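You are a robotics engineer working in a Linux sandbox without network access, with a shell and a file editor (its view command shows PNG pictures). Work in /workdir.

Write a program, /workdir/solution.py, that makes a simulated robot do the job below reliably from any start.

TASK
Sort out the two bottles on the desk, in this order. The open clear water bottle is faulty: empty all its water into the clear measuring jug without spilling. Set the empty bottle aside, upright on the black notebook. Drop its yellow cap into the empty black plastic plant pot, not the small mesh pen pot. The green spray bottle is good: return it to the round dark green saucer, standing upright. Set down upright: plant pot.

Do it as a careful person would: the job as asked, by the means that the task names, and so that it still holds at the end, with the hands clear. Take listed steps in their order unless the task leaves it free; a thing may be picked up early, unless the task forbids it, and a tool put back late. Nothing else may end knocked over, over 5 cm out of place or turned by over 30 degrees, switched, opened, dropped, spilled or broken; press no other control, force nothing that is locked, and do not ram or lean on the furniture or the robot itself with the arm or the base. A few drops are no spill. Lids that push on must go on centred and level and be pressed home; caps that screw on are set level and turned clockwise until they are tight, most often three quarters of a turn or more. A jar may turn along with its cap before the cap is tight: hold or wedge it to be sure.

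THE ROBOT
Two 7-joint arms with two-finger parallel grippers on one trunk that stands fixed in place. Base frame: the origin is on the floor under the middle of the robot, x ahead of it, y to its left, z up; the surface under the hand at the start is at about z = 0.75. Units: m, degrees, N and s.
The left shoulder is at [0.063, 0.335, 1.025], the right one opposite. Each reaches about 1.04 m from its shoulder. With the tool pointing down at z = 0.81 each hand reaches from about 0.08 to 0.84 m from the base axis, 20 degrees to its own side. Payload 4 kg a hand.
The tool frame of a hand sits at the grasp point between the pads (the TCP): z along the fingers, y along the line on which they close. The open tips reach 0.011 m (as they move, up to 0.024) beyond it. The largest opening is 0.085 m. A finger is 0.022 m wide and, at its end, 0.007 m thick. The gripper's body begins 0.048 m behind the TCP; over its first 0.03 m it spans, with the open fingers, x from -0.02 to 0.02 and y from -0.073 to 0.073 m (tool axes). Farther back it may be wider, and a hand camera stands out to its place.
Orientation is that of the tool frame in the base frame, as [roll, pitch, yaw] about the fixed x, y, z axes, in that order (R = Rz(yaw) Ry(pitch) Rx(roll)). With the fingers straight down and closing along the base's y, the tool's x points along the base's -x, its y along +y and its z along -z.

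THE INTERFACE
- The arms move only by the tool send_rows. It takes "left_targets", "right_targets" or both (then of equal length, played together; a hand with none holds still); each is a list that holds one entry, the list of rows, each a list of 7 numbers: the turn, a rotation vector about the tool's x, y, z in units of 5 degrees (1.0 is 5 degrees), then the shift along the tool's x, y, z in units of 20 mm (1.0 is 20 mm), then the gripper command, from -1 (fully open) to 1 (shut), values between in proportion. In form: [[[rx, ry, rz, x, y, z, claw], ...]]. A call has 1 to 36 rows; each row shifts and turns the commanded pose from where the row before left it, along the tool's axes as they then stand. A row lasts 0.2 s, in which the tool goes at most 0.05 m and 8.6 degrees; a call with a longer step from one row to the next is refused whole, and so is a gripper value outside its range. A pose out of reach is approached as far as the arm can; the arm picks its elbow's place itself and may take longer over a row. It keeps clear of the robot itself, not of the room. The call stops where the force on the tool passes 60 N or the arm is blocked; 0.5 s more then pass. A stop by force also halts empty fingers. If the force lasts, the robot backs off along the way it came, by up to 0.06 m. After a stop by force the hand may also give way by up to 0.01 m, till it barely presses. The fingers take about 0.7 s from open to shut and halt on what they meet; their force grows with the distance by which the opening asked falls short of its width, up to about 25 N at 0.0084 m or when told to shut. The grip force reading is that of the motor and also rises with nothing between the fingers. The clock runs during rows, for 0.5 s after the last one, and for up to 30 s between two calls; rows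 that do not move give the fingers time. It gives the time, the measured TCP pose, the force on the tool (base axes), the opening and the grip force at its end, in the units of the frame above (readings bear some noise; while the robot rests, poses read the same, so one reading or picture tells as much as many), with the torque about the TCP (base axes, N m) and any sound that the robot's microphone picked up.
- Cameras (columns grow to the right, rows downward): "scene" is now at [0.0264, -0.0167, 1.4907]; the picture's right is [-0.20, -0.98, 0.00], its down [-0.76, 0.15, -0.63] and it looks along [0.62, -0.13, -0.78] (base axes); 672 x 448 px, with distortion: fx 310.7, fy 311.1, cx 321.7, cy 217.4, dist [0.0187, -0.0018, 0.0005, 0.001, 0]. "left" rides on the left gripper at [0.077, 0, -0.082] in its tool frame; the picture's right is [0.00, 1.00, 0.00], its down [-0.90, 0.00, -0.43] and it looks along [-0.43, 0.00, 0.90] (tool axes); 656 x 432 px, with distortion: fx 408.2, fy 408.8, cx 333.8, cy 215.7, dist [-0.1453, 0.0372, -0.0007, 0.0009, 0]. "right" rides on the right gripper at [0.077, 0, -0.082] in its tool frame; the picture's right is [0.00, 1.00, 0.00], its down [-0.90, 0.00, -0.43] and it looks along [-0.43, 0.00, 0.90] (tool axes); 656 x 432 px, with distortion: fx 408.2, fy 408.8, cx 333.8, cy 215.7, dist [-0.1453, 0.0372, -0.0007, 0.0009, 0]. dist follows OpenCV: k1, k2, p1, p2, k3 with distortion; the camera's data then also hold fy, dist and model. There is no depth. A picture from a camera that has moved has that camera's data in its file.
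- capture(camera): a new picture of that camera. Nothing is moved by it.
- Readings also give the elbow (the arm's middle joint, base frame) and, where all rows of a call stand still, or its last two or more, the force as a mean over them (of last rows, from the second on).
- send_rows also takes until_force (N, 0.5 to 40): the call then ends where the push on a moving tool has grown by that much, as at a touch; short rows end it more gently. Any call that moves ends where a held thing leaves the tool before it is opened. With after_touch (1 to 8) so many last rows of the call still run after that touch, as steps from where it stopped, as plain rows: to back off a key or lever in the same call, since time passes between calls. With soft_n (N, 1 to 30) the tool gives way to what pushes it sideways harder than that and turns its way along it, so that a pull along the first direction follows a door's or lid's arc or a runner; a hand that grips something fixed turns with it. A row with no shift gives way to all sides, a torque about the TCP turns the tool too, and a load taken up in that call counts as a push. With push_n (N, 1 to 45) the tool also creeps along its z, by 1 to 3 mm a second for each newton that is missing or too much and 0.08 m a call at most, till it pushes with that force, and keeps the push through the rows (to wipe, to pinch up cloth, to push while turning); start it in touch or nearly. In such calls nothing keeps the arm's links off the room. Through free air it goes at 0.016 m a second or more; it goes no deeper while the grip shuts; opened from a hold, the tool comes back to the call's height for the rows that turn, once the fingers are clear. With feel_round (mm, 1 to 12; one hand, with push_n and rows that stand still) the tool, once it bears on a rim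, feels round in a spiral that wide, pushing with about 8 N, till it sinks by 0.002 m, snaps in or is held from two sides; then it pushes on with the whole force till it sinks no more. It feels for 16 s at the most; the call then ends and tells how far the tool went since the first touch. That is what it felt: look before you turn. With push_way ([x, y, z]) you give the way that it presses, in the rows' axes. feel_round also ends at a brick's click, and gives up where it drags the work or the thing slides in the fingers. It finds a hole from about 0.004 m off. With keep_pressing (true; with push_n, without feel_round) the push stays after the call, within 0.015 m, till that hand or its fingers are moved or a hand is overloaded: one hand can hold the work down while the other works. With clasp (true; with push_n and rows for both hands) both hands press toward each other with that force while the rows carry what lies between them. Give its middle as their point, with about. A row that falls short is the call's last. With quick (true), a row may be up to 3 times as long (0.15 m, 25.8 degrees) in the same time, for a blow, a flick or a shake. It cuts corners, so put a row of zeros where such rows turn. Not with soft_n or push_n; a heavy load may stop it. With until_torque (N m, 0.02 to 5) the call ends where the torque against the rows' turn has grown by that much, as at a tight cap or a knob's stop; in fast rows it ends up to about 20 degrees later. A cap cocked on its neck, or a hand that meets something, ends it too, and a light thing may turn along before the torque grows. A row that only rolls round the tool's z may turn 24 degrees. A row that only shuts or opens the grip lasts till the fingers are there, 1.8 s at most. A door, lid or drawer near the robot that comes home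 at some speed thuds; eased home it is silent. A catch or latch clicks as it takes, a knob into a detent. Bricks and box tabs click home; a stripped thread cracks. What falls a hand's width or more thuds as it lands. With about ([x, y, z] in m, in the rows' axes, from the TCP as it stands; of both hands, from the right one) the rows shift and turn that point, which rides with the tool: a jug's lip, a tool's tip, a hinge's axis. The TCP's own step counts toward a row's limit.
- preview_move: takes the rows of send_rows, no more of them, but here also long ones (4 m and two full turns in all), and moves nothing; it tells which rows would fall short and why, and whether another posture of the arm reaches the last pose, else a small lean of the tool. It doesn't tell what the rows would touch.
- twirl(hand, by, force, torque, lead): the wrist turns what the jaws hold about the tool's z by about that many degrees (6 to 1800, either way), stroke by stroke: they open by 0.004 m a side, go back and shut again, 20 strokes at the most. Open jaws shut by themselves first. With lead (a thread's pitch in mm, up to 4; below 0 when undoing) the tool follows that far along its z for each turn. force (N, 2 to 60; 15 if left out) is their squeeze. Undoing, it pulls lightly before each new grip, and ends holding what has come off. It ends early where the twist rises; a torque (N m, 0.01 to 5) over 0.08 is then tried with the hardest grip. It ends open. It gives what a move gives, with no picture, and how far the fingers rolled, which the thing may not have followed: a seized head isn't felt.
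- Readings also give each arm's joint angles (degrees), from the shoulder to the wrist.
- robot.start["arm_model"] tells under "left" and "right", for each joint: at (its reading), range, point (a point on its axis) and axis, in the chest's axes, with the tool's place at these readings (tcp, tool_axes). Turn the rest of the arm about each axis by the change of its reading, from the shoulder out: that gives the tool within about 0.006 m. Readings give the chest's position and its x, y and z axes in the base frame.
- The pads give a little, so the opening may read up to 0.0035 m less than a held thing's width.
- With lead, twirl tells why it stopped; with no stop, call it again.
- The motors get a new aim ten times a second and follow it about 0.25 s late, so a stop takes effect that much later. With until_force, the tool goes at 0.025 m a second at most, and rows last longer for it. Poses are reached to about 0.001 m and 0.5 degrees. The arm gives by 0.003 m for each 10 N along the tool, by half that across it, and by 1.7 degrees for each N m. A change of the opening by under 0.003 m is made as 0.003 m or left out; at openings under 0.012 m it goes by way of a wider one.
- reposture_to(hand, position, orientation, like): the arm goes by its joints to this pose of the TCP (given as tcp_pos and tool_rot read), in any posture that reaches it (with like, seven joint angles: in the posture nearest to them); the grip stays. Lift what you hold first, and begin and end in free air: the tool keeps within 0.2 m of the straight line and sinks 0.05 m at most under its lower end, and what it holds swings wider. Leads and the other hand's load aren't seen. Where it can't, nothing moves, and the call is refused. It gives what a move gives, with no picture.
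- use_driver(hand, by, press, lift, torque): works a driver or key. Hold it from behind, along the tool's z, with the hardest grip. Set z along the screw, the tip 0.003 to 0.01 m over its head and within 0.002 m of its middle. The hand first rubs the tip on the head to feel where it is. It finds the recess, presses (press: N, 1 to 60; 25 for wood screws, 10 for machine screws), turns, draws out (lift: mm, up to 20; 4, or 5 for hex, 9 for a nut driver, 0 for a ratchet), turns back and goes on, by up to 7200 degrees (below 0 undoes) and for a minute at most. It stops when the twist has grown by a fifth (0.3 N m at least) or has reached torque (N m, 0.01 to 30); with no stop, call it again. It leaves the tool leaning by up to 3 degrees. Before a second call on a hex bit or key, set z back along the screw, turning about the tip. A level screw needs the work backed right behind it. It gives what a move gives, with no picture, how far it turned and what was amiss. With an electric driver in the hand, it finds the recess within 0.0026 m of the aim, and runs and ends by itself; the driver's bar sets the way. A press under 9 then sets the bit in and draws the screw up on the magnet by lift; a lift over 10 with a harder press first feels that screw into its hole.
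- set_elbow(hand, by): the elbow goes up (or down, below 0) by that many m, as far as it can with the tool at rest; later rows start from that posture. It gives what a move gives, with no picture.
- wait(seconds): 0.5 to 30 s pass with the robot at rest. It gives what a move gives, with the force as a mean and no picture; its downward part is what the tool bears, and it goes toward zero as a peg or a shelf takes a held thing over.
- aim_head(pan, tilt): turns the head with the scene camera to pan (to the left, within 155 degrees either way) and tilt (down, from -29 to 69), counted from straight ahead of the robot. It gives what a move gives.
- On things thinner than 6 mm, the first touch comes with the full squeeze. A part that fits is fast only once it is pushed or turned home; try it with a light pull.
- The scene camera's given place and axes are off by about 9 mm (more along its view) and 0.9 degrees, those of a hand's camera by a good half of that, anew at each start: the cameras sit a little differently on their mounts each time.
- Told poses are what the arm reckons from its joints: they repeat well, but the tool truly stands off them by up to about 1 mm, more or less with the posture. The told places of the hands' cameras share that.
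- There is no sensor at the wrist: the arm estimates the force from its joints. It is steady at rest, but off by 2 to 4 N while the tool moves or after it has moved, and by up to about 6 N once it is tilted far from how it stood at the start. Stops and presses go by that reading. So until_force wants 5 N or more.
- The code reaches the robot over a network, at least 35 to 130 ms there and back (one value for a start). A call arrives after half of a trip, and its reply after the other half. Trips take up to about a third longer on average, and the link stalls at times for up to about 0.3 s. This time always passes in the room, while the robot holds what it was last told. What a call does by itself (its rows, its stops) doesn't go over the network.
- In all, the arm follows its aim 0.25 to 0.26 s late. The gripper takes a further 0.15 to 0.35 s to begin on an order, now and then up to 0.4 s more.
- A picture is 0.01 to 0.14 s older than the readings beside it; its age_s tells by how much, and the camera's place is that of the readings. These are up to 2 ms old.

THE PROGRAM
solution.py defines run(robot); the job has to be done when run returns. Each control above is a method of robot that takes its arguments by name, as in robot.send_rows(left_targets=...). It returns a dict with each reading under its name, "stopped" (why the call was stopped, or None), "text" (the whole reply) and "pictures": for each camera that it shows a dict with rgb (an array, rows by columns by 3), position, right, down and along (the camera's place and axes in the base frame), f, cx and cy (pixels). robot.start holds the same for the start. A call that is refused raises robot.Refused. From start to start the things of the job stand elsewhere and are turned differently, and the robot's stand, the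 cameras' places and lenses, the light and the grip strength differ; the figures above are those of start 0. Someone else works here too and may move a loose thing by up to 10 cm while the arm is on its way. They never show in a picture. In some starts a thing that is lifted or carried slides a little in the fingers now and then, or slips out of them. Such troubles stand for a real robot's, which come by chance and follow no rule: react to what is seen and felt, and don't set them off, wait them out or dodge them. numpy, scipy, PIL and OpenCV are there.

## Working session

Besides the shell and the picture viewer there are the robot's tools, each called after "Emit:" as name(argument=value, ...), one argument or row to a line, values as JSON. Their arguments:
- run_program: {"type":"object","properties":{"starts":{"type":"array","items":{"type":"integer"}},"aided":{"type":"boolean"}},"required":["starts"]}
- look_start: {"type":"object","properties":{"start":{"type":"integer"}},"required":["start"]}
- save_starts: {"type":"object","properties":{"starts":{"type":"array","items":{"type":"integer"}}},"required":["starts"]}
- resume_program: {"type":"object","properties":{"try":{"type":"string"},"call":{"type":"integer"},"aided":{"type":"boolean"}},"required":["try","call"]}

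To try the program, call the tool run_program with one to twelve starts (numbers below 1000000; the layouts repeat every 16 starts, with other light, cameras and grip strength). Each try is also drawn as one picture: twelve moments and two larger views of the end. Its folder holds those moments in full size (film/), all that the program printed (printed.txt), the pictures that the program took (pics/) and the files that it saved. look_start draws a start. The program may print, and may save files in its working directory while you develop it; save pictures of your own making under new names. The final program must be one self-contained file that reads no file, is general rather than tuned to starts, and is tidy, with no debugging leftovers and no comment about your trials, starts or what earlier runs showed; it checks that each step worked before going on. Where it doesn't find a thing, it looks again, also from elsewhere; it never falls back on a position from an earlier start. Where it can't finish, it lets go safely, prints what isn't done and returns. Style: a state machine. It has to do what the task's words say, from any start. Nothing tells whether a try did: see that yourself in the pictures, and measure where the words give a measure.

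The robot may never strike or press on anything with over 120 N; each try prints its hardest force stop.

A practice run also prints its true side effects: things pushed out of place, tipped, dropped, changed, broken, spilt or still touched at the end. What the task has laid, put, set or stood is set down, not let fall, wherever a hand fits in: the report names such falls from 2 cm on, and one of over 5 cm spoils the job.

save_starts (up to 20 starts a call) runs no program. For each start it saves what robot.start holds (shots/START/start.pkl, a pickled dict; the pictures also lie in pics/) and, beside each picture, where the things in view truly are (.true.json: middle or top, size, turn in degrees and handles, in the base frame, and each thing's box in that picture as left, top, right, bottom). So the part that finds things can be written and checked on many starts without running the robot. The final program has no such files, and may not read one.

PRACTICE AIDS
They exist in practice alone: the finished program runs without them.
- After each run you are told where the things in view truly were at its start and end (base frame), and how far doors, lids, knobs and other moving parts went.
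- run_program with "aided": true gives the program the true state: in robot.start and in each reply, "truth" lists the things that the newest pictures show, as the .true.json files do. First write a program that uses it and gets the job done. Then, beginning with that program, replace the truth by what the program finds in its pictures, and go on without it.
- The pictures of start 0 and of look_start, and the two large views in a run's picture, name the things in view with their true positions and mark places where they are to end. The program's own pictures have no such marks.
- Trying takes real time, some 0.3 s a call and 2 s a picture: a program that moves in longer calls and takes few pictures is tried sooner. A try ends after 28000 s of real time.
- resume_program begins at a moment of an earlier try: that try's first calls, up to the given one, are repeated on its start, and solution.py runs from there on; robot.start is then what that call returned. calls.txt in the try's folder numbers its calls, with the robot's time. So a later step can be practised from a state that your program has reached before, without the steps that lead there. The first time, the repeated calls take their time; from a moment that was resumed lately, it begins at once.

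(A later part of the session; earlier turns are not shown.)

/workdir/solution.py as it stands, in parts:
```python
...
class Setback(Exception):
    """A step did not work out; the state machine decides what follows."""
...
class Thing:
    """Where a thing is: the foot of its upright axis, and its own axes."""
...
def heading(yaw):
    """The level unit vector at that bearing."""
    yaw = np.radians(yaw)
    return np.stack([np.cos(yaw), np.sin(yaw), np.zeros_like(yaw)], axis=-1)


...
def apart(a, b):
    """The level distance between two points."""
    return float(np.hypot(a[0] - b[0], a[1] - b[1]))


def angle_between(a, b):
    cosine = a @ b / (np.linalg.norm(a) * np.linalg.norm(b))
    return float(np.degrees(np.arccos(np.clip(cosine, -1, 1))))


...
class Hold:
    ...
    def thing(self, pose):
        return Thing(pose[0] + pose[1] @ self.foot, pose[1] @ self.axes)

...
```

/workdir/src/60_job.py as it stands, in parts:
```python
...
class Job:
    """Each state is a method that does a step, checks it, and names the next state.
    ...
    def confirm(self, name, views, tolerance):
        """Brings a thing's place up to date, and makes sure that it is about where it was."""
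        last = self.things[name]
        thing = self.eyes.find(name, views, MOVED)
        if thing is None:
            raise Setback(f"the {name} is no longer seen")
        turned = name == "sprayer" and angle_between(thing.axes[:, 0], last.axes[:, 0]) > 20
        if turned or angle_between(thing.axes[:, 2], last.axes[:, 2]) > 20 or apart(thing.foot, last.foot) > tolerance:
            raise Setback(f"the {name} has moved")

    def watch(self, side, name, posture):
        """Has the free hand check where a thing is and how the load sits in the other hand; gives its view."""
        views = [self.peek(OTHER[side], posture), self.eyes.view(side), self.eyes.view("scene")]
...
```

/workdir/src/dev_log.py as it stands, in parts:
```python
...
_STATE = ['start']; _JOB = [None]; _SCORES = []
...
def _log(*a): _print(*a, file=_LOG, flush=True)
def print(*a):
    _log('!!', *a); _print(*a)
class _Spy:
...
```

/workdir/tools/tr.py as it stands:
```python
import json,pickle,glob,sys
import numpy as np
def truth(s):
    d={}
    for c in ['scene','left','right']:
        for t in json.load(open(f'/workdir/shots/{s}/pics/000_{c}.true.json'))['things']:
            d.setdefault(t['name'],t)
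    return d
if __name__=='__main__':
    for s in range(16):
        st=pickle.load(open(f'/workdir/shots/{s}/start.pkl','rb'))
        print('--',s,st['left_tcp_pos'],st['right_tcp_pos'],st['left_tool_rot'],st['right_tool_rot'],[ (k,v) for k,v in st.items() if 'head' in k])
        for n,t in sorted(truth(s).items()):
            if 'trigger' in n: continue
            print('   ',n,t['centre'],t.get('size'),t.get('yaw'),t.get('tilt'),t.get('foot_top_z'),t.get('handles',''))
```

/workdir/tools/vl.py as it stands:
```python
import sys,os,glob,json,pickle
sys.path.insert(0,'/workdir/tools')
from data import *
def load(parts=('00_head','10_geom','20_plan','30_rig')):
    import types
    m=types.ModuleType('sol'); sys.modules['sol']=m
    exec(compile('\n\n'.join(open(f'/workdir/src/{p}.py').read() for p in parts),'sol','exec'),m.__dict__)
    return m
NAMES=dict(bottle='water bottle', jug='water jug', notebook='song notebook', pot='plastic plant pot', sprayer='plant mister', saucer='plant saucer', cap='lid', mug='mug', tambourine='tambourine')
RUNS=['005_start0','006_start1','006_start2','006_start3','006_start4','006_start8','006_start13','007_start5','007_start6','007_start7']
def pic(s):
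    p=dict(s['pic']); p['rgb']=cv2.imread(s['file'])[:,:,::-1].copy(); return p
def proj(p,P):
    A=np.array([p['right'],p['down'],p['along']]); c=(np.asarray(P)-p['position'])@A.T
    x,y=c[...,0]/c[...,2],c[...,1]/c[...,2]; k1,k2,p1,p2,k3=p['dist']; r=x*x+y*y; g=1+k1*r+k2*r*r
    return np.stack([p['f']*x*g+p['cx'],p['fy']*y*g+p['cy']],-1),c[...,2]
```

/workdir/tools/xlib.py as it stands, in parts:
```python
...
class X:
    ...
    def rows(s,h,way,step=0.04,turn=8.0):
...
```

```bash
cd /workdir; cat src/50_ways.py src/dev_log.py
```

```text
# ---------------------------------------------------------------- ways to do the steps

POUR_TILTS = (0, 30, 50, 60, 70, 80, 90, 100, 110, 120, 130)
DRY_TILTS = 4                   # so many of them come before any water runs
BOTTLE_LEVEL = DESK + JUG_HEIGHT + 0.04
EASY_REACH = np.array([0.62, 0.25, BOTTLE_LEVEL])      # for the left hand
HOVER = 0.035                   # a held thing waits this high over its place
NO_BALLS = np.zeros((0, 4))

SHAPES = {      # things that get carried, as balls in their own frames
    "bottle": np.array([(0, 0, z, r) for z, r in ((0.02, 0.036), (0.055, 0.034), (0.09, 0.034), (0.125, 0.033),
                                                  (0.16, 0.024), (0.185, 0.016), (0.203, 0.016))]),
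    "cap": np.array([(0, 0, 0.007, 0.016)]),
    "sprayer": np.array([(0, 0, 0.04, 0.042), (0, 0, 0.09, 0.038), (0, 0, 0.14, 0.025),
                         (0.015, 0, 0.2, 0.028), (-0.035, 0, 0.195, 0.032)]),
}
COLUMNS = {     # things that stay, as cylinders along their own x: place, radius, height
    "jug": [(0, JUG_RADIUS + 0.003, JUG_HEIGHT), (-0.056, 0.016, JUG_HEIGHT), (0.083, 0.022, 0.135)],
    "pot": [(0, POT_RADIUS + 0.002, POT_HEIGHT)],
    "mug": [(0, 0.075, 0.095)],
    "tambourine": [(0, 0.105, 0.048)],
}

FALLEN_GRIPS = {    # height on the thing, gap, opening, how far the TCP stays short of the axis, leans
    "bottle": [(0.09, 0.0615, FULL_GAP, 0.008, (28, 16)), (0.199, 0.03, 0.056, 0.003, (30, 50, 10, -10))],
    "sprayer": [(0.146, 0.028, 0.052, 0.003, (20, 35, 5))],
}


def columns_of(name, thing):
    """A thing as upright cylinders: x, y, radius, top."""
    if name in SHAPES:
        return [(x, y, radius, z + radius) for x, y, z, radius in placed(SHAPES[name], thing.foot, thing.axes)]
    return [(*(thing.foot + place * thing.axes[:, 0])[:2], radius, thing.foot[2] + height)
            for place, radius, height in COLUMNS.get(name, ())]


@dataclass
class Hold:
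    """A thing in the fingers: its foot and axes in the tool frame, and the gap that it makes."""
    name: str
    foot: np.ndarray
    axes: np.ndarray
    gap: float
    doubted: bool = False       # a step has failed with this hold

    @classmethod
    def of(cls, name, thing, pose, gap):
        position, axes = pose
        return cls(name, axes.T @ (thing.foot - position), axes.T @ thing.axes, gap)

    def thing(self, pose):
        return Thing(pose[0] + pose[1] @ self.foot, pose[1] @ self.axes)

    def balls(self):
        return placed(SHAPES[self.name], self.foot, self.axes)

    def at_level(self, pose, foot_level):
        """The pose, raised or lowered till the thing's foot is at that level."""
        return raised(pose, foot_level - self.thing(pose).foot[2])

    def tool_pose(self, point, jaw_yaw, height=0.0, lean=np.eye(3)):
        """The tool pose that has the thing's axis, at that height above its foot, at the point.

        The thing is upright with the tool's y on the bearing jaw_yaw, and is then turned by lean.
        """
        upright = self.axes.T
        axes = lean @ turn(UP, jaw_yaw - bearing(upright[:, 1])) @ upright
        return point - axes @ (self.foot + height * self.axes[:, 2]), axes


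@dataclass
class Grasp(Way):
    """A way by a lookout and a poised pose to a grip. Labels that differ just in their first item share a hold."""
    hold: Hold = None
    opening: float = FULL_GAP


def sighting(target, axes, distance):
    """The pose with these axes from which the hand's camera has the target in its middle."""
    return target - axes @ (CAMERA_PLACE + distance * turn((0, 1, 0), -CAMERA_LEAN)[:, 2]), axes


def view_ways(target, yaws, pitches, distances, blockers):
    """Poses from which the hand's camera looks at the target and the desk round it, past the blockers."""
    ways, spots = [], np.array([*target[:2], DESK]) + lathe((0, 0.07), (target[2] - DESK, 0.06), sides=8)
    for yaw, pitch, distance in product(yaws, pitches, distances):
        eye = target - distance * tool_axes(yaw, pitch)[:, 2]
        rays, offsets = spots - eye, blockers[:, None, :3] - eye
        shares = np.clip((offsets * rays).sum(axis=2) / (rays ** 2).sum(axis=1), 0, 1)
        aside = np.linalg.norm(offsets - shares[..., None] * rays, axis=2) - blockers[:, 3:]
        hidden = ramp(aside.min(axis=0), 0.03, 0).mean()
        cost = (distance - distances[0]) + 0.002 * abs(pitch - pitches[0]) + 2 * hidden
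        ways += [Way([sighting(target, tool_axes(yaw, pitch - CAMERA_LEAN, True), distance)], cost),
                 Way([sighting(target, tool_axes(yaw, pitch + CAMERA_LEAN), distance)], cost + 0.15)]
    return ways


def bottle_grasps(bottle):
    """Round the bottle's label from the side, the camera on top."""
    ways = []
    for yaw, (dip, height, short) in product(range(-115, 41, 5), ((25, 0.085, 0.006), (32, 0.092, 0.009))):
        grip = (bottle.at(height) - short * heading(yaw), tool_axes(yaw, dip, True))
        poses = [sighting(bottle.at(0.11), tool_axes(yaw, 38, True), 0.34), raised(backed(grip, 0.05), 0.085), grip]
        ways.append(Grasp(poses, 0.02 * (dip - 25), (yaw, dip), Hold.of("bottle", Thing(bottle.foot), grip, 0.0615)))
    return ways


def cap_grasps(cap):
    """Round the cap from above, the tips just off the surface."""
    ways = []
    for yaw, dip in product(range(-180, 180, 20), (90, 78, 102, 66, 114)):
        axes = tool_axes(yaw, dip, True)
        grip = (cap.at(0.0025 + 0.011 * abs(axes[2, 0])) - fingertip(2 * CAP_RADIUS) * axes[:, 2], axes)
        ways.append(Grasp([sighting(cap.foot, axes, 0.37), backed(grip, 0.07), grip], 0.008 * abs(dip - 90), (yaw, dip),
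                          Hold.of("cap", cap, grip, 0.0315), 0.06))
    return ways


def sprayer_grasps(sprayer):
    """By the sides of the spray head, well behind the trigger; a head taken askew turns into the jaws."""
    ways = []
    for askew, end, dip, flipped in product((0, -12, 12, -24, 24, -35, 35), (0, 180), (90, 70, 50), (True, False)):
        seated = Thing(sprayer.foot, turn(UP, askew) @ sprayer.axes)
        axes = tool_axes(bearing(seated.axes[:, 0]) + end, dip, flipped)
        grip = (sprayer.at(0.206) + 0.002 * sprayer.axes[:, 0] - 0.003 * axes[:, 2], axes)
        ways.append(Grasp([sighting(sprayer.at(0.18), axes, 0.28), backed(grip, 0.06), grip],
                          0.015 * abs(askew) + 0.002 * (90 - dip), (askew, end, dip, flipped),
                          Hold.of("sprayer", seated, grip, 0.024)))
    return ways


def fallen_grasps(name, thing):
    """Across a bottle that lies on its side; the hand's lean becomes its dip once the bottle stands."""
    ways = []
    for height, gap, opening, short, leans in FALLEN_GRIPS[name]:
        for roll, lean, flipped in product((0, -20, 20), leans, (True, False)):
            if flipped or lean <= 10:
                axes = turn(thing.axes[:, 2], roll) @ tool_axes(bearing(thing.axes[:, 2]), 90 + lean, flipped)
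                grip = (thing.at(height) - short * axes[:, 2], axes)
                ways.append(Grasp([sighting(thing.at(0.13), axes, 0.33), backed(grip, 0.07), grip],
                                  0.2 * (not flipped) + 0.004 * abs(roll) + 0.003 * abs(lean - leans[0]),
                                  (roll, height, lean, flipped), Hold.of(name, thing, grip, gap), opening))
    return ways


def lifts(hold, grip, foot_level):
    """Ways up from the grip that end with the thing upright.

    A fallen water bottle is righted in the air, the heavy spray bottle with its foot on the desk.
    """
    thing = hold.thing(grip)
    if thing.upright:
        return [Way([hold.at_level(grip, foot_level)], label=0)]
    hinge, tilt = heading(bearing(thing.axes[:, 2]) - 90), angle_between(thing.axes[:, 2], UP)

    def in_air(twist, share):
        axes = turn(UP, twist * ramp(share, 0, 0.7)) @ turn(hinge, tilt * ramp(share, 0.4, 1)) @ grip[1]
        return hold.at_level((grip[0] + share * (EASY_REACH - grip[0]), axes), foot_level)

    def on_desk(twist, share):
        axes = turn(UP, twist * share ** 2) @ turn(hinge, tilt * share) @ grip[1]
        rise = 0.015 * share + (thing.foot[2] - DESK) * np.cos(share * np.pi / 2)
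        return np.array([*thing.foot[:2], DESK + rise]) - axes @ hold.foot, axes

    ways = []
    for twist in range(-210, 211, 30):
        poses = [(in_air if hold.name == "bottle" else on_desk)(twist, share) for share in np.linspace(0, 1, 7)]
        ways.append(Way(poses + [hold.at_level(poses[-1], foot_level)], 0.001 * abs(twist), twist))
    return ways


def pours(hold, jug, space):
    """Ways to tip the bottle over the jug, its lip as low as the hand allows."""
    ways = []
    for jaw_yaw, side in product(range(-210, 1, 15), (0, 180)):
        toward, poses = heading(jaw_yaw + side), []
        for tilt in POUR_TILTS:
            lip = jug.at(JUG_HEIGHT + 0.03) - np.interp(tilt, (0, 50), (0.12, 0.02)) * toward
            pose = hold.tool_pose(lip, jaw_yaw, BOTTLE_HEIGHT, turn(np.cross(UP, toward), tilt))
            poses.append(raised(pose, max(0.0, space.lift_needed(pose, space.wanted))))
        poses[0] = hold.at_level(poses[0], BOTTLE_LEVEL)
        fall = hold.thing(poses[POUR_TILTS.index(90)]).at(BOTTLE_HEIGHT)[2] - DESK - JUG_HEIGHT
        ways.append(Way(poses, 3 * fall, (jaw_yaw, side)))
    return ways


def set_downs(hold, spot, foot_level):
    """Ways to stand the held thing on a spot: above it, hovering, on it, and the hand drawn off and up."""
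    ways = []
    for jaw_yaw in range(-180, 180, 15):
        down = hold.tool_pose(spot, jaw_yaw)
        off = raised(backed(down, 0.07), 0.02)
        ways.append(Way([hold.at_level(down, max(foot_level, spot[2] + HOVER)), raised(down, HOVER), down,
                         off, raised(off, max(0.03, DESK + 0.25 - off[0][2]))], label=jaw_yaw))
    return ways


def cap_drops(pot):
    """Ways to hold the cap over the pot, then just inside its mouth, and then to look in from above."""
    ways = []
    for yaw in range(-180, 180, 20):
        inside = (pot.at(POT_HEIGHT + 0.005), tool_axes(yaw, 90, True))
        ways.append(Way([raised(inside, 0.12), inside, raised(inside, 0.18)], label=yaw))
    return ways


def labelled(ways, label):
    return next(way for way in ways if way.label == label)


def stretch(ways, steps):
    """The ways, cut down to a slice of their poses."""
    return [replace(way, poses=way.poses[steps]) for way in ways]
# ---- development hooks
import pickle as _pickle, time as _time
_LOG = open('log.txt', 'w')
_SHOTS = []
_NAMES = dict(bottle='water bottle', jug='water jug', notebook='song notebook', pot='plastic plant pot', sprayer='plant mister', saucer='plant saucer', cap='lid', mug='mug', tambourine='tambourine')
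_STATE = ['start']; _JOB = [None]; _SCORES = []
_print = print
def _log(*a): _print(*a, file=_LOG, flush=True)
def print(*a):
    _log('!!', *a); _print(*a)
class _Spy:
    def __init__(self, robot):
        self._r = robot; self.start = robot.start; self.Refused = robot.Refused; self.last = robot.start; self.n = 0; self.truth = {t['name']: t for t in robot.start.get('truth', [])}
    def __getattr__(self, name):
        def call(**a):
            self.n += 1
            try:
                r = getattr(self._r, name)(**a)
            except self._r.Refused as e:
                _log('#', self.n, name, 'REFUSED', e); raise
            for t in (r.get('truth', []) or []) if name == 'capture' else []:
                o = self.truth.get(t['name'])
                if o and 'key' not in t['name'] and 'trigger' not in t['name'] and (np.abs(np.subtract(o['centre'], t['centre'])).max() > 0.0025 or o.get('tilt') != t.get('tilt')):
                    rel = ''
                    for h, hold in _JOB[0].holds.items():
                        if hold and _NAMES[hold.name] == t['name']:
                            p, R = _JOB[0].rig.pose(h); rel = 'inhand %s tilt %.0f' % ((1000 * (R.T @ (t['centre'] - p) - hold.foot - t['size'][2] / 2 * hold.axes[:, 2] + 0.0095 * (hold.name == 'sprayer') * hold.axes[:, 0])).round(0), angle_between(R @ hold.axes[:, 2], UP))
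                    _log('  CHANGE', t['name'], o['centre'], '->', t['centre'], 'tilt', t.get('tilt'), 'yaw', t.get('yaw'), rel)
                self.truth[t['name']] = t
            if name == 'capture':
                c = a['camera']
                _SHOTS.append(dict(n=self.n, camera=c, truth=r.get('truth'), state=_STATE[0], holds={k: v and (v.name, v.foot, v.axes, v.gap) for k, v in _JOB[0].holds.items()},
                                   things={k: (v.foot, v.axes) for k, v in _JOB[0].things.items()},
                                   pic={k: v for k, v in r['pictures'][c].items() if k != 'rgb'},
                                   readings={k: v for k, v in self.last.items() if k not in ('pictures', 'truth', 'text')}))
                _pickle.dump(dict(start={k: v for k, v in self.start.items() if k != 'pictures'}, shots=_SHOTS), open('shots.pkl', 'wb'))
                _log('#', self.n, 'capture', c, 'shot', len(_SHOTS) - 1)
            elif 't' in r:
                self.last = r
                h = a.get('hand') or ('left' if 'left_targets' in a else 'right')
                known = ('left_', 'right_', 'chest', 'head pan', 'truth', 'pictures', 'text', 'stopped')
                extra = {k: v for k, v in r.items() if k != 't' and not k.startswith(known) and 'allow a turn' not in k}
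                _log('#', self.n, name, h, len(a[h + '_targets'][0]) if name == 'send_rows' else '', 't', r['t'], r[h + '_tcp_pos'], np.round(r[h + '_joint angles']).astype(int),
                      'gap', r[h + '_finger_gap'], r[h + '_gripper_force'], 'F', r[h + '_ft_force'], (r['stopped'] or '')[:150], extra or '')
            return r
        return call
_climb = climb
def climb(*a, **k):
    r = _climb(*a, **k); _SCORES.append(r); return r
def _hook(obj, name, after):
    f = getattr(obj, name)
    def g(*a, **k):
        _SCORES.clear(); r = f(*a, **k); after(r, *a); return r
    setattr(obj, name, g)
def run(robot):
    np.set_printoptions(precision=3, suppress=True, linewidth=200)
    spy = _Spy(robot); job = _JOB[0] = Job(spy); t0 = _time.time()
    for name in [n for n in dir(Job) if n.startswith(('survey', 'take_', 'pour', 'stand_', 'drop_', 'recover', 'give_up', 'shift_'))]:
        def wrap(f, name=name):
            def g(*a, **k):
                _STATE[0] = name; _log('== state', name, round(_time.time() - t0)); return f(*a, **k)
            return g
        setattr(job, name, wrap(getattr(job, name)))
    def found(f, name, views, *a):
        t, e = spy.truth.get(_NAMES[name]), ''
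        if f is not None:
            e = '%s yaw %d%s' % (f.foot, bearing(f.axes[:, 0]), '' if f.upright else ' FALLEN %d' % bearing(f.axes[:, 2]))
            if t:
                c = f.at(t['size'][2] / 2) - {'jug': -0.0165, 'sprayer': 0.0095, 'mug': -0.019}.get(name, 0) * (heading(t['yaw']) if f.upright else f.axes[:, 0])
                e += ' err %s' % (1000 * (c - t['centre'])).round(0)
                if name in ('jug', 'sprayer'): e += ' dyaw %d' % ((bearing(f.axes[:, 0]) - t['yaw'] + 180) % 360 - 180)
        _log('  find', name, len(views), '/'.join('%.2f' % s for _, s in _SCORES), e or 'NONE')
    _hook(job.eyes, 'find', found)
    _hook(job.eyes, 'as_held', lambda r, hold, *a: _log('  as_held', hold.name, _SCORES, 'CHANGED' if r is not hold else ''))
    _hook(job.eyes, 'water_came', lambda r, *a: _log('  water_came', r))
    _hook(job.eyes, 'cap_in_pot', lambda r, *a: _log('  cap_in_pot', r, _SCORES))
    _hook(job, 'plan_take', lambda p, *a: _log('  plan', [w.label for w, _ in p.story[0]], 'ease %.2f' % p.ease[0]))
    _hook(job, 'plan_stand', lambda p, *a: _log('  plan_stand', [w.label for w, _ in p.story[0]], 'ease %.2f' % p.ease[0]))
    job.run()
    _log('real', round(_time.time() - t0), 'mounts', job.eyes.mounts)
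```

```bash
cd /workdir; cat tools/brief.py; cat tools/fake.py | head -120; python3 -c "import pyflakes; print(pyflakes.__version__)"; python3 -c "import pycodestyle"; awk 'length > 120 {print FILENAME": "FNR": "length}' src/[0-9]*.py
```

```text
"""brief.py RUNGLOB: the notable lines of the logs"""
import sys,glob,re
for d in sorted(glob.glob('/workdir/runs/'+sys.argv[1]+'*')):
    L=open(d+'/log.txt').read().splitlines(); print('=====',d.split('/')[-1],L[-1][:9]); state=''; lo={}
    for l in L:
        if l.startswith('== state'): state=l.split()[2]; continue
        f=re.match(r'  find (\w+) (\d+) ([\d./-]+) (.*)',l)
        if f:
            e=re.search(r'err \[(.*?)\]',l); err=max(abs(float(x)) for x in e.group(1).split()) if e else 0
            sc=float(f.group(3).split('/')[0]); k=f.group(1)+('' if state=='survey' else '*'); lo[k]=min(lo.get(k,9),sc)
            y=re.search(r'dyaw (-?\d+)',l)
            if 'NONE' in l or 'FALLEN' in l or err>9 or y and abs(int(y.group(1)))>12: print('  ',state,l.strip()[:130])
        elif l.startswith('!!') or 'REFUSED' in l or 'CHANGED' in l or 'left the tool' in l or 'False' in l and 'plan' not in l or 'leant' in l or 'touched' in l or 'heard' in l and state!='drop_cap': print('  ',state,l.strip()[-170:])
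        elif 'CHANGE' in l:
            h=re.search(r'tilt (\d+) yaw \S+ inhand \[(.*?)\] tilt (\d+)',l)
            if h and (max(abs(float(x)) for x in h.group(2).split())>6+3*('mister' in l) or abs(int(h.group(1))-int(h.group(3)))>2): print('  ',state,l.strip())
            elif not h and not (state in('survey','drop_cap') and any(w in l for w in('bottle','lid','mister'))): print('  ',state,l.strip())
        elif l.startswith('  plan [') and float(l.split()[-1])<0.6: print('  ',l.strip())
    print('   low',' '.join('%s %d'%(k[:4]+'*'*k.endswith('*'),100*v) for k,v in lo.items()))
"""kinematic stand-in for the robot with true things, to debug planning offline.  fake.py MODE N..."""
import sys,pickle,os,time,glob; sys.path.insert(0,'/workdir/tools')
import numpy as np
from scipy.spatial.transform import Rotation as Rot
from tr import truth
import vl
m=vl.load([os.path.basename(f)[:-3] for f in sorted(glob.glob('/workdir/src/[0-9]*.py'))])
def world(n):
    T=truth(n); W={}
    for k,name in vl.NAMES.items():
        t=T.get(name)
        if t: W[k]=m.Thing(np.array([*t['centre'][:2],.75])+{'jug':-0.0165,'sprayer':0.0095,'mug':-0.019}.get(k,0)*m.heading(t['yaw']),m.turn(m.UP,t['yaw']))
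    W.setdefault('cap',m.Thing(np.array([.62,.42,.75])))
    W.setdefault('mug',m.Thing(W['notebook'].foot+[0,-.2,0]))
    return W
RAD=dict(bottle=.04,jug=.09,notebook=.11,pot=.07,sprayer=.05,saucer=.1,cap=.02,mug=.06,tambourine=.105)
class Fake:
    class Refused(Exception): pass
    def __init__(s,n,mode):
        s.rng=np.random.default_rng(n); n%=16
        s.start=pickle.load(open(f'/workdir/shots/{n}/start.pkl','rb')); s.W=world(n); s.mode=mode
        s.st={k:v for k,v in s.start.items() if k!='pictures'}; s.st['stopped']=None
        s.arm={h:m.ArmModel(s.start['arm_model'][h],np.array(s.start['chest position'])) for h in('left','right')}
        s.q={h:np.radians(s.start[h+'_joint angles']) for h in s.arm}; s.held={}; s.rows=0; s.log=[]; s.claw={h:-1 for h in s.arm}
        if mode=='move':
            for k in ('bottle','jug','notebook','pot','sprayer','saucer','cap'):
                if s.rng.random()<.4:
                    for _ in range(50):
                        f=s.W[k].foot+s.rng.uniform(.05,.1)*m.heading(s.rng.uniform(0,360))
                        if .43+RAD[k]*.7<f[0]<.9-RAD[k]*.5 and all(m.apart(f,t.foot)>RAD[k]+RAD[j] for j,t in s.W.items() if j!=k): s.W[k].foot=f; break
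    def pose(s,h):
        p,R,_,_=s.arm[h].forward(s.q[h][None]); return p[0],R[0]
    def out(s,stopped=None):
        for h in s.arm:
            p,R=s.pose(h); s.st[h+'_tcp_pos']=p.round(4).tolist(); s.st[h+'_tool_rot']=Rot.from_matrix(R).as_euler('xyz',degrees=True).tolist(); s.st[h+'_joint angles']=np.degrees(s.q[h]).tolist()
            if h in s.held: s.W[s.held[h].name]=s.held[h].thing((p,R))
        return dict(s.st,stopped=stopped)
    def send_rows(s,left_targets=None,right_targets=None,until_force=None,**k):
        h='left' if left_targets else 'right'; p,R=s.pose(h)
        for r in (left_targets or right_targets)[0]:
            assert np.linalg.norm(r[3:6])<=2.5 and np.linalg.norm(r[:3])<=1.72,r
            p=p+R@np.array(r[3:6])*0.02; R=R@Rot.from_rotvec(np.array(r[:3])*5,degrees=True).as_matrix()
            s.q[h]=s.arm[h].follow(s.q[h][None],p,R,4)[0][0]; s.st['t']+=0.2
            if r[6]!=s.claw[h]:
                s.claw[h]=r[6]; s.st[h+'_finger_gap']=0.0425*(1-r[6]); s.out()
                was=s.held.pop(h,None)
                if r[6]==1:
                    for k in ('bottle','cap','sprayer'):
                        H=m.Hold.of(k,s.W[k],(p,R),dict(bottle=.0615,cap=.0315,sprayer=.024 if s.W[k].upright else .028)[k])
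                        if np.linalg.norm(H.balls()[:,:3],axis=1).min()<.035: s.held[h]=H; s.st[h+'_finger_gap']=H.gap; s.rows=0
            if h in s.held:
                H=s.held[h]; t=H.thing((p,R)); s.rows+=1
                if until_force and t.foot[2]<s.eyes.support(t.foot[None])[0]: return s.out('touch')
                if s.mode==H.name and not until_force and ('pour' in s.job.done or H.name!='bottle'):
                  s.cnt=getattr(s,'cnt',0)+1; s.when=getattr(s,'when',s.rng.integers(3,14))
                  if s.cnt==s.when:
                    del s.held[h]; s.st[h+'_finger_gap']=0.
                    for _ in range(200):
                        yaw=s.rng.uniform(0,360); f=t.foot+s.rng.normal(size=3)*.05; f[2]=.75+m.LOOKS[H.name].girth
                        T=m.Thing(f,Rot.from_euler('ZYZ',[yaw,90,s.rng.choice([90,-90])],degrees=True).as_matrix() if H.name!='cap' else np.eye(3))
                        if all(.46<T.at(z)[0]<.88 and all(m.apart(T.at(z),o.foot)>.035+RAD[j] for j,o in s.W.items() if j not in (H.name,'saucer','notebook','cap')) for z in (0,.07,.14,.21)): break
                    s.W[H.name]=T; s.log.append('drop %s yaw %d'%(f[:2].round(2),yaw)); return s.out('left the tool')
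        return s.out()
    def reposture_to(s,hand,like,**k): s.st['t']+=2.5; s.q[hand]=np.radians(like); return s.out()
    def aim_head(s,**k): return s.out()
    def wait(s,**k): return s.out()
class Eyes(m.Eyes):
    def __init__(s,rig): s.rig=rig; s.things={}; s.hunch=np.array([.6,.3,.75]); rig.robot.eyes=s
    def view(s,c): return None
    def all_views(s): return [None]*3
    def find(s,name,views,reach=None):
        W=s.rig.robot.W
        if name not in W or name=='cap' and s.cap_in_pot(0): return None
        t=W[name]; s.things[name]=m.Thing(t.foot.copy(),t.axes.copy()); return s.things[name]
    def cap_in_pot(s,v): W=s.rig.robot.W; return m.apart(W['cap'].foot,W['pot'].foot)<.04
    def as_held(s,hold,pose,views): return hold
    def water_came(s,a,b): return True
m.Eyes=Eyes
if __name__=='__main__':
    for n in map(int,sys.argv[2:]):
        F=Fake(n,sys.argv[1]); t0=time.time(); job=F.job=m.Job(F); m.print=lambda *a:F.log.append('!!'+' '.join(map(str,a)))
        pt=job.plan_take
        def plan(name):
            p=pt(name); F.log.append('%s %s %.2f'%(name[:3],' '.join(str(w.label).replace(' ','') for w,_ in (p.story[0][0],p.story[0][3])),p.ease[0])); return p
        job.plan_take=plan; job.run()
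        print(n,'t%d cpu%d'%(F.st['t'],time.time()-t0),' | '.join(F.log),flush=True)
src/40_vision.py: 41: 127
src/40_vision.py: 53: 121
src/40_vision.py: 61: 121
src/40_vision.py: 215: 122
src/60_job.py: 100: 123
src/60_job.py: 128: 121
src/60_job.py: 248: 121
src/60_job.py: 334: 121Traceback (most recent call last):
  File "<string>", line 1, in <module>
    import pyflakes; print(pyflakes.__version__)
    ^^^^^^^^^^^^^^^
ModuleNotFoundError: No module named 'pyflakes'
Traceback (most recent call last):
  File "<string>", line 1, in <module>
    import pycodestyle
ModuleNotFoundError: No module named 'pycodestyle'
```

```bash
cd /workdir; python3 - <<'EOF'
p='src/60_job.py'; s=open(p).read()
s=s.replace('''        turned = name == "sprayer" and angle_between(thing.axes[:, 0], last.axes[:, 0]) > 20
        if turned or angle_between(thing.axes[:, 2], last.axes[:, 2]) > 20 or apart(thing.foot, last.foot) > tolerance:
            raise Setback(f"the {name} has moved")
''','''        turned = name == "sprayer" and angle_between(thing.axes[:, 0], last.axes[:, 0]) > 20
        if turned or angle_between(thing.axes[:, 2], last.axes[:, 2]) > 20 or apart(thing.foot, last.foot) > tolerance:
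            raise Setback(f"the {name} has moved")
        if name == "jug":       # its clear handle shows best in the survey's views
            thing.axes = last.axes
''')
open(p,'w').write(s)
EOF
cat > src/dev_trouble.py <<'EOF'
# ---- development: make the program's own hand let go, or mislead its belief, to test the recovery
_FIRED = set()
_plain_getattr = _Spy.__getattr__
def _troubled(self, name):
    call = _plain_getattr(self, name)
    if name != 'send_rows' or 'drop' not in _MODE: return call
    def f(**a):
        st = _STATE[0]; key = 'left_targets' if 'left_targets' in a else 'right_targets'; rows = a[key][0]
        rng = np.random.default_rng(int(abs(self.start['left_tcp_pos'][0]) * 1e4))
        if st in ('stand_bottle', 'stand_sprayer') and st not in _FIRED and len(rows) > 3:
            _FIRED.add(st)
            k = int(rng.integers(1, max(2, min(len(rows) - 3, 14 if st == 'stand_bottle' else 6))))
            new = [list(r) for r in rows[:k]]
            if st == 'stand_sprayer' and rng.random() < 0.7:
                d = rng.normal(size=2); d *= 1.4 / np.linalg.norm(d)
                new += [[*d.tolist(), 0, 0, 0, 0, 1.0]] * 4
            new += [[*r[:6], -1.0] for r in rows[k:k + 3]] + [[0, 0, 0, 0, 0, 0, -1.0]] * 5
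            call(**{key: [new]})
            r = dict(call(**{key: [[[0, 0, 0, 0, 0, 0, 1.0]]]})); r['stopped'] = 'TEST DROP'
            return r
        return call(**a)
    return f
_Spy.__getattr__ = _troubled
_survey = Job.survey
def _misled(self):
    nxt = _survey(self)
    if 'shift' in _MODE:
        rng = np.random.default_rng(int(abs(self.rig.robot.start['left_tcp_pos'][0]) * 1e4) + len(_FIRED) + 17 * len(self.done))
        names = [n for n in {'take_bottle': ('bottle', 'jug', 'notebook'), 'take_cap': ('cap', 'pot'), 'take_sprayer': ('sprayer', 'saucer')}.get(nxt, ()) if n not in _FIRED and n in self.things]
        if names and nxt not in _FIRED:
            n = names[rng.integers(len(names))]; _FIRED.update((n, nxt))
            d = rng.uniform(0.05, 0.1) * heading(rng.uniform(0, 360))
            self.things[n] = Thing(self.things[n].foot + d, self.things[n].axes); _log('!! TEST SHIFT', n, d)
    return nxt
Job.survey = _misled
EOF
cat > tools/build.sh <<'EOF'
#!/bin/bash
# build.sh [dev [drop|shift]]
cd /workdir
python3 - "$1" "$2" <<'PY'
import sys,glob
parts=[open(f).read().strip('\n') for f in sorted(glob.glob('src/[0-9]*.py'))]
if sys.argv[1]=='dev': parts.append(open('src/dev_log.py').read())
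if sys.argv[2]: parts.append('_MODE = %r\n'%sys.argv[2]+open('src/dev_trouble.py').read())
open('solution.py','w').write('\n\n\n'.join(parts)+'\n')
PY
EOF
tools/build.sh dev drop; python3 -c "import solution" ; rm -f log.txt
```

```text
(no output)
```

Emit:
run_program(
  starts=[0,1,2,3,4,5,6,7],
  aided=true,
)

```text
start 0: the program ran to its end; ended at 398 s after 171 calls; force stops 0; side effects: water bottle was dropped, not set down; picture: runs/011_start0/film.png
truly, at the start (base frame, m): water bottle middle [0.576, -0.103, 0.856], turned 54.0 degrees; water jug middle [0.526, 0.12, 0.822], turned -134.0 degrees; song notebook middle [0.76, 0.28, 0.756], turned -10.0 degrees; lid middle [0.57, 0.47, 0.756], turned -90.0 degrees; plastic plant pot middle [0.554, 0.331, 0.81], turned 122.0 degrees; plant mister middle [0.643, -0.216, 0.862], turned 16.0 degrees; plant saucer middle [0.48, -0.55, 0.76], turned -94.0 degrees; plant mister trigger middle [0.613, -0.225, 0.93], turned to -0.0 degrees (shut 0.0, open 20.0)
truly, at the end (base frame, m): water bottle middle [0.764, 0.288, 0.869], turned 100.0 degrees; water jug middle [0.526, 0.12, 0.822], turned -134.0 degrees; song notebook middle [0.76, 0.28, 0.756], turned -10.0 degrees; lid middle [0.554, 0.326, 0.76], turned -114.0 degrees; plastic plant pot middle [0.554, 0.331, 0.81], turned 122.0 degrees; plant mister middle [0.483, -0.563, 0.867], turned 129.0 degrees; plant saucer middle [0.469, -0.556, 0.76], turned -97.0 degrees; tambourine middle [0.76, -0.541, 0.774], turned -92.0 degrees; computer mouse middle [0.75, 0.5, 0.769], turned -82.0 degrees
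truly, parts that move: plant mister trigger turns from 0 (shut) to 20 (open) degrees: -0 at the start, -0 to -0 on the way, -0 at the end; f five piano key turns from 0 (shut) to 2 (open) degrees: -0 at the start, -0 to -0 on the way, -0 at the end; e five piano key turns from 0 (shut) to 2 (open) degrees: -0 at the start, -0 to -0 on the way, -0 at the end; d five piano key turns from 0 (shut) to 2 (open) degrees: -0 at the start, -0 to -0 on the way, -0 at the end; g five piano key turns from 0 (shut) to 2 (open) degrees: -0 at the start, -0 to -0 on the way, -0 at the end; a five piano key turns from 0 (shut) to 2 (open) degrees: -0 at the start, -0 to -0 on the way, -0 at the end; b five piano key turns from 0 (shut) to 2 (open) degrees: -0 at the start, -0 to -0 on the way, -0 at the end; c six piano key turns from 0 (shut) to 2 (open) degrees: -0 at the start, -0 to -0 on the way, -0 at the end
stand_bottle: the left hand was stopped: TEST DROP
stand_bottle: the left hand fell short of its pose
stand_sprayer: the right hand was stopped: TEST DROP
take_sprayer: the sprayer has moved

start 1: the program ran to its end; ended at 323 s after 137 calls; force stops 0; side effects: none; picture: runs/011_start1/film.png
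truly, at the start (base frame, m): water bottle middle [0.554, -0.264, 0.856], turned -17.0 degrees; water jug middle [0.5, 0.084, 0.822], turned 83.0 degrees; song notebook middle [0.777, 0.307, 0.756], turned 26.0 degrees; lid middle [0.62, 0.47, 0.756], turned -90.0 degrees; plastic plant pot middle [0.553, 0.314, 0.81], turned -148.0 degrees; plant mister middle [0.808, -0.217, 0.862], turned -157.0 degrees; plant saucer middle [0.522, -0.545, 0.76], turned -101.0 degrees
truly, at the end (base frame, m): water bottle middle [0.778, 0.315, 0.869], turned 4.0 degrees; water jug middle [0.5, 0.084, 0.822], turned 83.0 degrees; song notebook middle [0.777, 0.307, 0.756], turned 26.0 degrees; lid middle [0.548, 0.311, 0.76], turned -107.0 degrees; plastic plant pot middle [0.553, 0.314, 0.81], turned -148.0 degrees; plant mister middle [0.528, -0.549, 0.867], turned 121.0 degrees; plant saucer middle [0.522, -0.545, 0.76], turned -101.0 degrees; plant mister trigger middle [0.543, -0.575, 0.935], turned to -0.0 degrees (shut 0.0, open 20.0)
truly, parts that move: plant mister trigger turns from 0 (shut) to 20 (open) degrees: -0 at the start, -0 to -0 on the way, -0 at the end; g four piano key turns from 0 (shut) to 2 (open) degrees: -0 at the start, -0 to -0 on the way, -0 at the end; f four piano key turns from 0 (shut) to 2 (open) degrees: -0 at the start, -0 to -0 on the way, -0 at the end; a four piano key turns from 0 (shut) to 2 (open) degrees: -0 at the start, -0 to -0 on the way, -0 at the end; e four piano key turns from 0 (shut) to 2 (open) degrees: -0 at the start, -0 to -0 on the way, -0 at the end; b three piano key turns from 0 (shut) to 2 (open) degrees: -0 at the start, -0 to -0 on the way, -0 at the end; a three piano key turns from 0 (shut) to 2 (open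) degrees: -0 at the start, -0 to -0 on the way, -0 at the end; c four piano key turns from 0 (shut) to 2 (open) degrees: -0 at the start, -0 to -0 on the way, -0 at the end
stand_bottle: the left hand was stopped: TEST DROP
stand_sprayer: the right hand was stopped: TEST DROP

start 2: the program ran to its end; ended at 336 s after 140 calls; force stops 0; side effects: water bottle was dropped, not set down; picture: runs/011_start2/film.png
truly, at the start (base frame, m): water bottle middle [0.532, -0.213, 0.856], turned -56.0 degrees; water jug middle [0.512, 0.091, 0.822], turned -119.0 degrees; song notebook middle [0.758, 0.217, 0.756], turned -103.0 degrees; lid middle [0.62, 0.42, 0.756], turned -90.0 degrees; plastic plant pot middle [0.496, 0.329, 0.81], turned -128.0 degrees; plant mister middle [0.727, -0.414, 0.862], turned -141.0 degrees; plant saucer middle [0.522, -0.594, 0.76], turned -111.0 degrees
truly, at the end (base frame, m): water bottle middle [0.76, 0.22, 0.869], turned -11.0 degrees; water jug middle [0.512, 0.091, 0.822], turned -119.0 degrees; song notebook middle [0.758, 0.217, 0.756], turned -103.0 degrees; lid middle [0.501, 0.328, 0.76], turned -137.0 degrees; plastic plant pot middle [0.496, 0.329, 0.81], turned -128.0 degrees; plant mister middle [0.542, -0.585, 0.867], turned 125.0 degrees; plant saucer middle [0.522, -0.594, 0.759], turned -111.0 degrees
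truly, parts that move: plant mister trigger turns from 0 (shut) to 20 (open) degrees: -0 at the start, -0 to -0 on the way, -0 at the end; a three piano key turns from 0 (shut) to 2 (open) degrees: -0 at the start, -0 to -0 on the way, -0 at the end; b three piano key turns from 0 (shut) to 2 (open) degrees: -0 at the start, -0 to -0 on the way, -0 at the end; g three piano key turns from 0 (shut) to 2 (open) degrees: -0 at the start, -0 to -0 on the way, -0 at the end; c four piano key turns from 0 (shut) to 2 (open) degrees: -0 at the start, -0 to -0 on the way, -0 at the end; f three piano key turns from 0 (shut) to 2 (open) degrees: -0 at the start, -0 to -0 on the way, -0 at the end; d four piano key turns from 0 (shut) to 2 (open) degrees: -0 at the start, -0 to -0 on the way, -0 at the end; e three piano key turns from 0 (shut) to 2 (open) degrees: -0 at the start, -0 to -0 on the way, -0 at the end
stand_bottle: the left hand was stopped: TEST DROP
stand_sprayer: the right hand was stopped: TEST DROP

start 3: the program ran to its end; ended at 981 s after 288 calls; force stops 0; side effects: mister tipped; mister on the floor; saucer was pushed out of place; mister was dropped, not set down; water bottle was dropped, not set down; picture: runs/011_start3/film.png
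truly, at the start (base frame, m): water bottle middle [0.659, -0.204, 0.856], turned -64.0 degrees; water jug middle [0.595, -0.038, 0.822], turned -5.0 degrees; song notebook middle [0.824, 0.277, 0.756], turned 68.0 degrees; lid middle [0.67, 0.42, 0.756], turned -90.0 degrees; plastic plant pot middle [0.544, 0.293, 0.81], turned 16.0 degrees; plant mister middle [0.764, -0.29, 0.862], turned 57.0 degrees; plant saucer middle [0.562, -0.444, 0.76], turned -179.0 degrees
truly, at the end (base frame, m): water bottle middle [0.825, 0.281, 0.869], turned -38.0 degrees; water jug middle [0.593, -0.034, 0.822], turned 1.0 degrees; song notebook middle [0.824, 0.277, 0.756], turned 68.0 degrees; plastic plant pot middle [0.544, 0.293, 0.81], turned 16.0 degrees; plant mister middle [0.493, -0.181, 0.022], turned 100.0 degrees; plant saucer middle [0.512, -0.466, 0.76], turned -176.0 degrees
truly, parts that move: plant mister trigger turns from 0 (shut) to 20 (open) degrees: -0 at the start, -0 to -0 on the way, -0 at the end; f six piano key turns from 0 (shut) to 2 (open) degrees: -0 at the start, -0 to -0 on the way, -0 at the end; e six piano key turns from 0 (shut) to 2 (open) degrees: -0 at the start, -0 to -0 on the way, -0 at the end; g six piano key turns from 0 (shut) to 2 (open) degrees: -0 at the start, -0 to -0 on the way, -0 at the end; d six piano key turns from 0 (shut) to 2 (open) degrees: -0 at the start, -0 to -0 on the way, -0 at the end; b three piano key turns from 0 (shut) to 2 (open) degrees: -0 at the start, -0 to -0 on the way, -0 at the end; c four piano key turns from 0 (shut) to 2 (open) degrees: -0 at the start, -0 to -0 on the way, -0 at the end; a three piano key turns from 0 (shut) to 2 (open) degrees: -0 at the start, -0 to -0 on the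 way, -0 at the end
stand_bottle: the left hand was stopped: TEST DROP
stand_sprayer: the right hand was stopped: TEST DROP
take_sprayer: the sprayer has moved
survey: there is no clear way for the arm
survey: the sprayer is not to be found
survey: the sprayer is not to be found
survey: the sprayer is not to be found
survey: the sprayer is not to be found
survey: the sprayer is not to be found

start 4: the program ran to its end; ended at 381 s after 149 calls; force stops 0; side effects: mister tipped; yellow stick was pushed out of place; mister was dropped, not set down; water bottle was dropped, not set down; picture: runs/011_start4/film.png
truly, at the start (base frame, m): water bottle middle [0.457, -0.07, 0.856], turned -90.0 degrees; water jug middle [0.573, 0.068, 0.822], turned -2.0 degrees; song notebook middle [0.784, 0.233, 0.756], turned 168.0 degrees; lid middle [0.62, 0.42, 0.756], turned -90.0 degrees; plastic plant pot middle [0.513, 0.241, 0.81], turned 20.0 degrees; plant mister middle [0.765, -0.254, 0.862], turned -176.0 degrees; plant saucer middle [0.507, -0.336, 0.76], turned -4.0 degrees
truly, at the end (base frame, m): water bottle middle [0.779, 0.244, 0.869], turned 116.0 degrees; water jug middle [0.573, 0.068, 0.822], turned -2.0 degrees; song notebook middle [0.784, 0.233, 0.756], turned 168.0 degrees; plastic plant pot middle [0.513, 0.241, 0.81], turned 20.0 degrees; plant mister middle [0.813, -0.156, 0.772], turned 117.0 degrees; plant saucer middle [0.515, -0.328, 0.76], turned -9.0 degrees
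truly, parts that move: alt key slides from 0 (shut) to 2 (open) mm: -0 at the start, -0 to -0 on the way, -0 at the end; function key slides from 0 (shut) to 2 (open) mm: -0 at the start, -0 to -0 on the way, -0 at the end; space key slides from 0 (shut) to 2 (open) mm: -0 at the start, -0 to -0 on the way, -0 at the end; control key slides from 0 (shut) to 2 (open) mm: -0 at the start, -0 to -0 on the way, -0 at the end; plant mister trigger turns from 0 (shut) to 20 (open) degrees: -0 at the start, -0 to -0 on the way, -0 at the end; b three piano key turns from 0 (shut) to 2 (open) degrees: -0 at the start, -0 to -0 on the way, -0 at the end; a three piano key turns from 0 (shut) to 2 (open) degrees: -0 at the start, -0 to -0 on the way, -0 at the end; c four piano key turns from 0 (shut) to 2 (open) degrees: -0 at the start, -0 to -0 on the way, -0 at the end
stand_bottle: the left hand was stopped: TEST DROP
stand_sprayer: the right hand was stopped: TEST DROP
take_sprayer: there is no clear way for the arm
take_sprayer: there is no clear way for the arm
take_sprayer: there is no clear way for the arm
take_sprayer: there is no clear way for the arm
take_sprayer: there is no clear way for the arm
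take_sprayer: there is no clear way for the arm
Not done: stand the spray bottle on the saucer.

start 5: the program ran to its end; ended at 207 s after 83 calls; force stops 0; side effects: water bottle tipped; water bottle was dropped, not set down; picture: runs/011_start5/film.png
truly, at the start (base frame, m): water bottle middle [0.569, -0.227, 0.856], turned 141.0 degrees; water jug middle [0.493, 0.09, 0.822], turned -60.0 degrees; song notebook middle [0.714, 0.303, 0.756], turned -5.0 degrees; lid middle [0.57, 0.47, 0.756], turned -90.0 degrees; plastic plant pot middle [0.469, 0.356, 0.81], turned 108.0 degrees; plant mister middle [0.664, -0.346, 0.862], turned 35.0 degrees; plant saucer middle [0.499, -0.57, 0.76], turned 110.0 degrees; plant mister trigger middle [0.639, -0.364, 0.93], turned to -0.0 degrees (shut 0.0, open 20.0)
truly, at the end (base frame, m): water bottle middle [0.644, -0.278, 0.781], turned 88.0 degrees; water jug middle [0.493, 0.09, 0.822], turned -60.0 degrees; song notebook middle [0.714, 0.303, 0.756], turned -5.0 degrees; lid middle [0.57, 0.47, 0.756], turned -90.0 degrees; plastic plant pot middle [0.469, 0.356, 0.81], turned 108.0 degrees; plant mister middle [0.664, -0.346, 0.862], turned 35.0 degrees; plant saucer middle [0.499, -0.57, 0.76], turned 110.0 degrees; plant mister trigger middle [0.639, -0.364, 0.93], turned to -0.0 degrees (shut 0.0, open 20.0); computer mouse middle [0.75, 0.5, 0.769], turned -82.0 degrees
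truly, parts that move: plant mister trigger turns from 0 (shut) to 20 (open) degrees: -0 at the start, -0 to -0 on the way, -0 at the end; a four piano key turns from 0 (shut) to 2 (open) degrees: -0 at the start, -0 to -0 on the way, -0 at the end; b four piano key turns from 0 (shut) to 2 (open) degrees: -0 at the start, -0 to -0 on the way, -0 at the end; g four piano key turns from 0 (shut) to 2 (open) degrees: -0 at the start, -0 to -0 on the way, -0 at the end; g six piano key turns from 0 (shut) to 2 (open) degrees: -0 at the start, -0 to -0 on the way, -0 at the end; a six piano key turns from 0 (shut) to 2 (open) degrees: -0 at the start, -0 to -0 on the way, -0 at the end; f six piano key turns from 0 (shut) to 2 (open) degrees: -0 at the start, -0 to -0 on the way, -0 at the end; b six piano key turns from 0 (shut) to 2 (open) degrees: -0 at the start, -0 to -0 on the way, -0 at the end
stand_bottle: the left hand was stopped: TEST DROP
take_bottle: there is no way to take the bottle and go on
take_bottle: there is no way to take the bottle and go on
take_bottle: there is no way to take the bottle and go on
take_bottle: there is no way to take the bottle and go on
take_bottle: there is no way to take the bottle and go on
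take_bottle: there is no way to take the bottle and go on
Not done: stand the water bottle on the notebook.
Not done: drop the cap into the plant pot.
Not done: stand the spray bottle on the saucer.

start 6: the program ran to its end; ended at 185 s after 76 calls; force stops 0; side effects: water bottle tipped; water bottle was dropped, not set down; picture: runs/011_start6/film.png
truly, at the start (base frame, m): water bottle middle [0.598, -0.265, 0.856], turned 83.0 degrees; water jug middle [0.555, 0.136, 0.822], turned 109.0 degrees; song notebook middle [0.86, 0.28, 0.756], turned -10.0 degrees; lid middle [0.67, 0.47, 0.756], turned -90.0 degrees; plastic plant pot middle [0.54, 0.393, 0.81], turned -111.0 degrees; plant mister middle [0.752, -0.295, 0.862], turned 0.0 degrees; plant saucer middle [0.622, -0.476, 0.76], turned 106.0 degrees
truly, at the end (base frame, m): water bottle middle [0.646, 0.127, 0.781], turned 167.0 degrees; water jug middle [0.555, 0.136, 0.822], turned 109.0 degrees; song notebook middle [0.86, 0.28, 0.756], turned -10.0 degrees; lid middle [0.67, 0.47, 0.756], turned -90.0 degrees; plastic plant pot middle [0.54, 0.393, 0.81], turned -111.0 degrees; plant mister middle [0.752, -0.295, 0.862], turned 0.0 degrees; plant saucer middle [0.622, -0.476, 0.76], turned 106.0 degrees; plant mister trigger middle [0.722, -0.295, 0.93], turned to -0.0 degrees (shut 0.0, open 20.0)
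truly, parts that move: plant mister trigger turns from 0 (shut) to 20 (open) degrees: -0 at the start, -0 to -0 on the way, -0 at the end; a three piano key turns from 0 (shut) to 2 (open) degrees: -0 at the start, -0 to -0 on the way, -0 at the end; b three piano key turns from 0 (shut) to 2 (open) degrees: -0 at the start, -0 to -0 on the way, -0 at the end; g three piano key turns from 0 (shut) to 2 (open) degrees: -0 at the start, -0 to -0 on the way, -0 at the end; c four piano key turns from 0 (shut) to 2 (open) degrees: -0 at the start, -0 to -0 on the way, -0 at the end; d four piano key turns from 0 (shut) to 2 (open) degrees: -0 at the start, -0 to -0 on the way, -0 at the end
stand_bottle: the left hand was stopped: TEST DROP
take_bottle: there is no way to take the bottle and go on
take_bottle: there is no way to take the bottle and go on
take_bottle: there is no way to take the bottle and go on
take_bottle: there is no way to take the bottle and go on
take_bottle: there is no way to take the bottle and go on
take_bottle: there is no way to take the bottle and go on
Not done: stand the water bottle on the notebook.
Not done: drop the cap into the plant pot.
Not done: stand the spray bottle on the saucer.

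start 7: the program ran to its end; ended at 968 s after 268 calls; force stops 0; side effects: mister tipped; mister was dropped, not set down; picture: runs/011_start7/film.png
truly, at the start (base frame, m): water bottle middle [0.45, -0.033, 0.856], turned 114.0 degrees; water jug middle [0.503, 0.143, 0.822], turned -127.0 degrees; song notebook middle [0.732, 0.291, 0.756], turned -95.0 degrees; lid middle [0.57, 0.42, 0.756], turned -90.0 degrees; plastic plant pot middle [0.445, 0.331, 0.81], turned 93.0 degrees; plant mister middle [0.792, -0.315, 0.862], turned -24.0 degrees; plant saucer middle [0.478, -0.375, 0.76], turned -136.0 degrees
truly, at the end (base frame, m): water bottle middle [0.731, 0.294, 0.869], turned -160.0 degrees; water jug middle [0.503, 0.143, 0.822], turned -127.0 degrees; song notebook middle [0.732, 0.291, 0.756], turned -95.0 degrees; lid middle [0.444, 0.331, 0.76], turned -110.0 degrees; plastic plant pot middle [0.445, 0.331, 0.81], turned 93.0 degrees; plant mister middle [0.676, -0.303, 0.792], turned -78.0 degrees; plant saucer middle [0.478, -0.375, 0.76], turned -136.0 degrees
truly, parts that move: plant mister trigger turns from 0 (shut) to 20 (open) degrees: -0 at the start, -0 to -0 on the way, -0 at the end; g four piano key turns from 0 (shut) to 2 (open) degrees: -0 at the start, -0 to -0 on the way, -0 at the end; f four piano key turns from 0 (shut) to 2 (open) degrees: -0 at the start, -0 to -0 on the way, -0 at the end; a four piano key turns from 0 (shut) to 2 (open) degrees: -0 at the start, -0 to -0 on the way, -0 at the end; e four piano key turns from 0 (shut) to 2 (open) degrees: -0 at the start, -0 to -0 on the way, -0 at the end; b four piano key turns from 0 (shut) to 2 (open) degrees: -0 at the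 start, -0 to -0 on the way, -0 at the end; d four piano key turns from 0 (shut) to 2 (open) degrees: -0 at the start, -0 to -0 on the way, -0 at the end; c five piano key turns from 0 (shut) to 2 (open) degrees: -0 at the start, -0 to -0 on the way, -0 at the end
stand_bottle: the left hand was stopped: TEST DROP
stand_sprayer: the right hand was stopped: TEST DROP
survey: the sprayer is not to be found
survey: the sprayer is not to be found
survey: the sprayer is not to be found
survey: the sprayer is not to be found
survey: the sprayer is not to be found
survey: the sprayer is not to be found
Not done: stand the spray bottle on the saucer.
```

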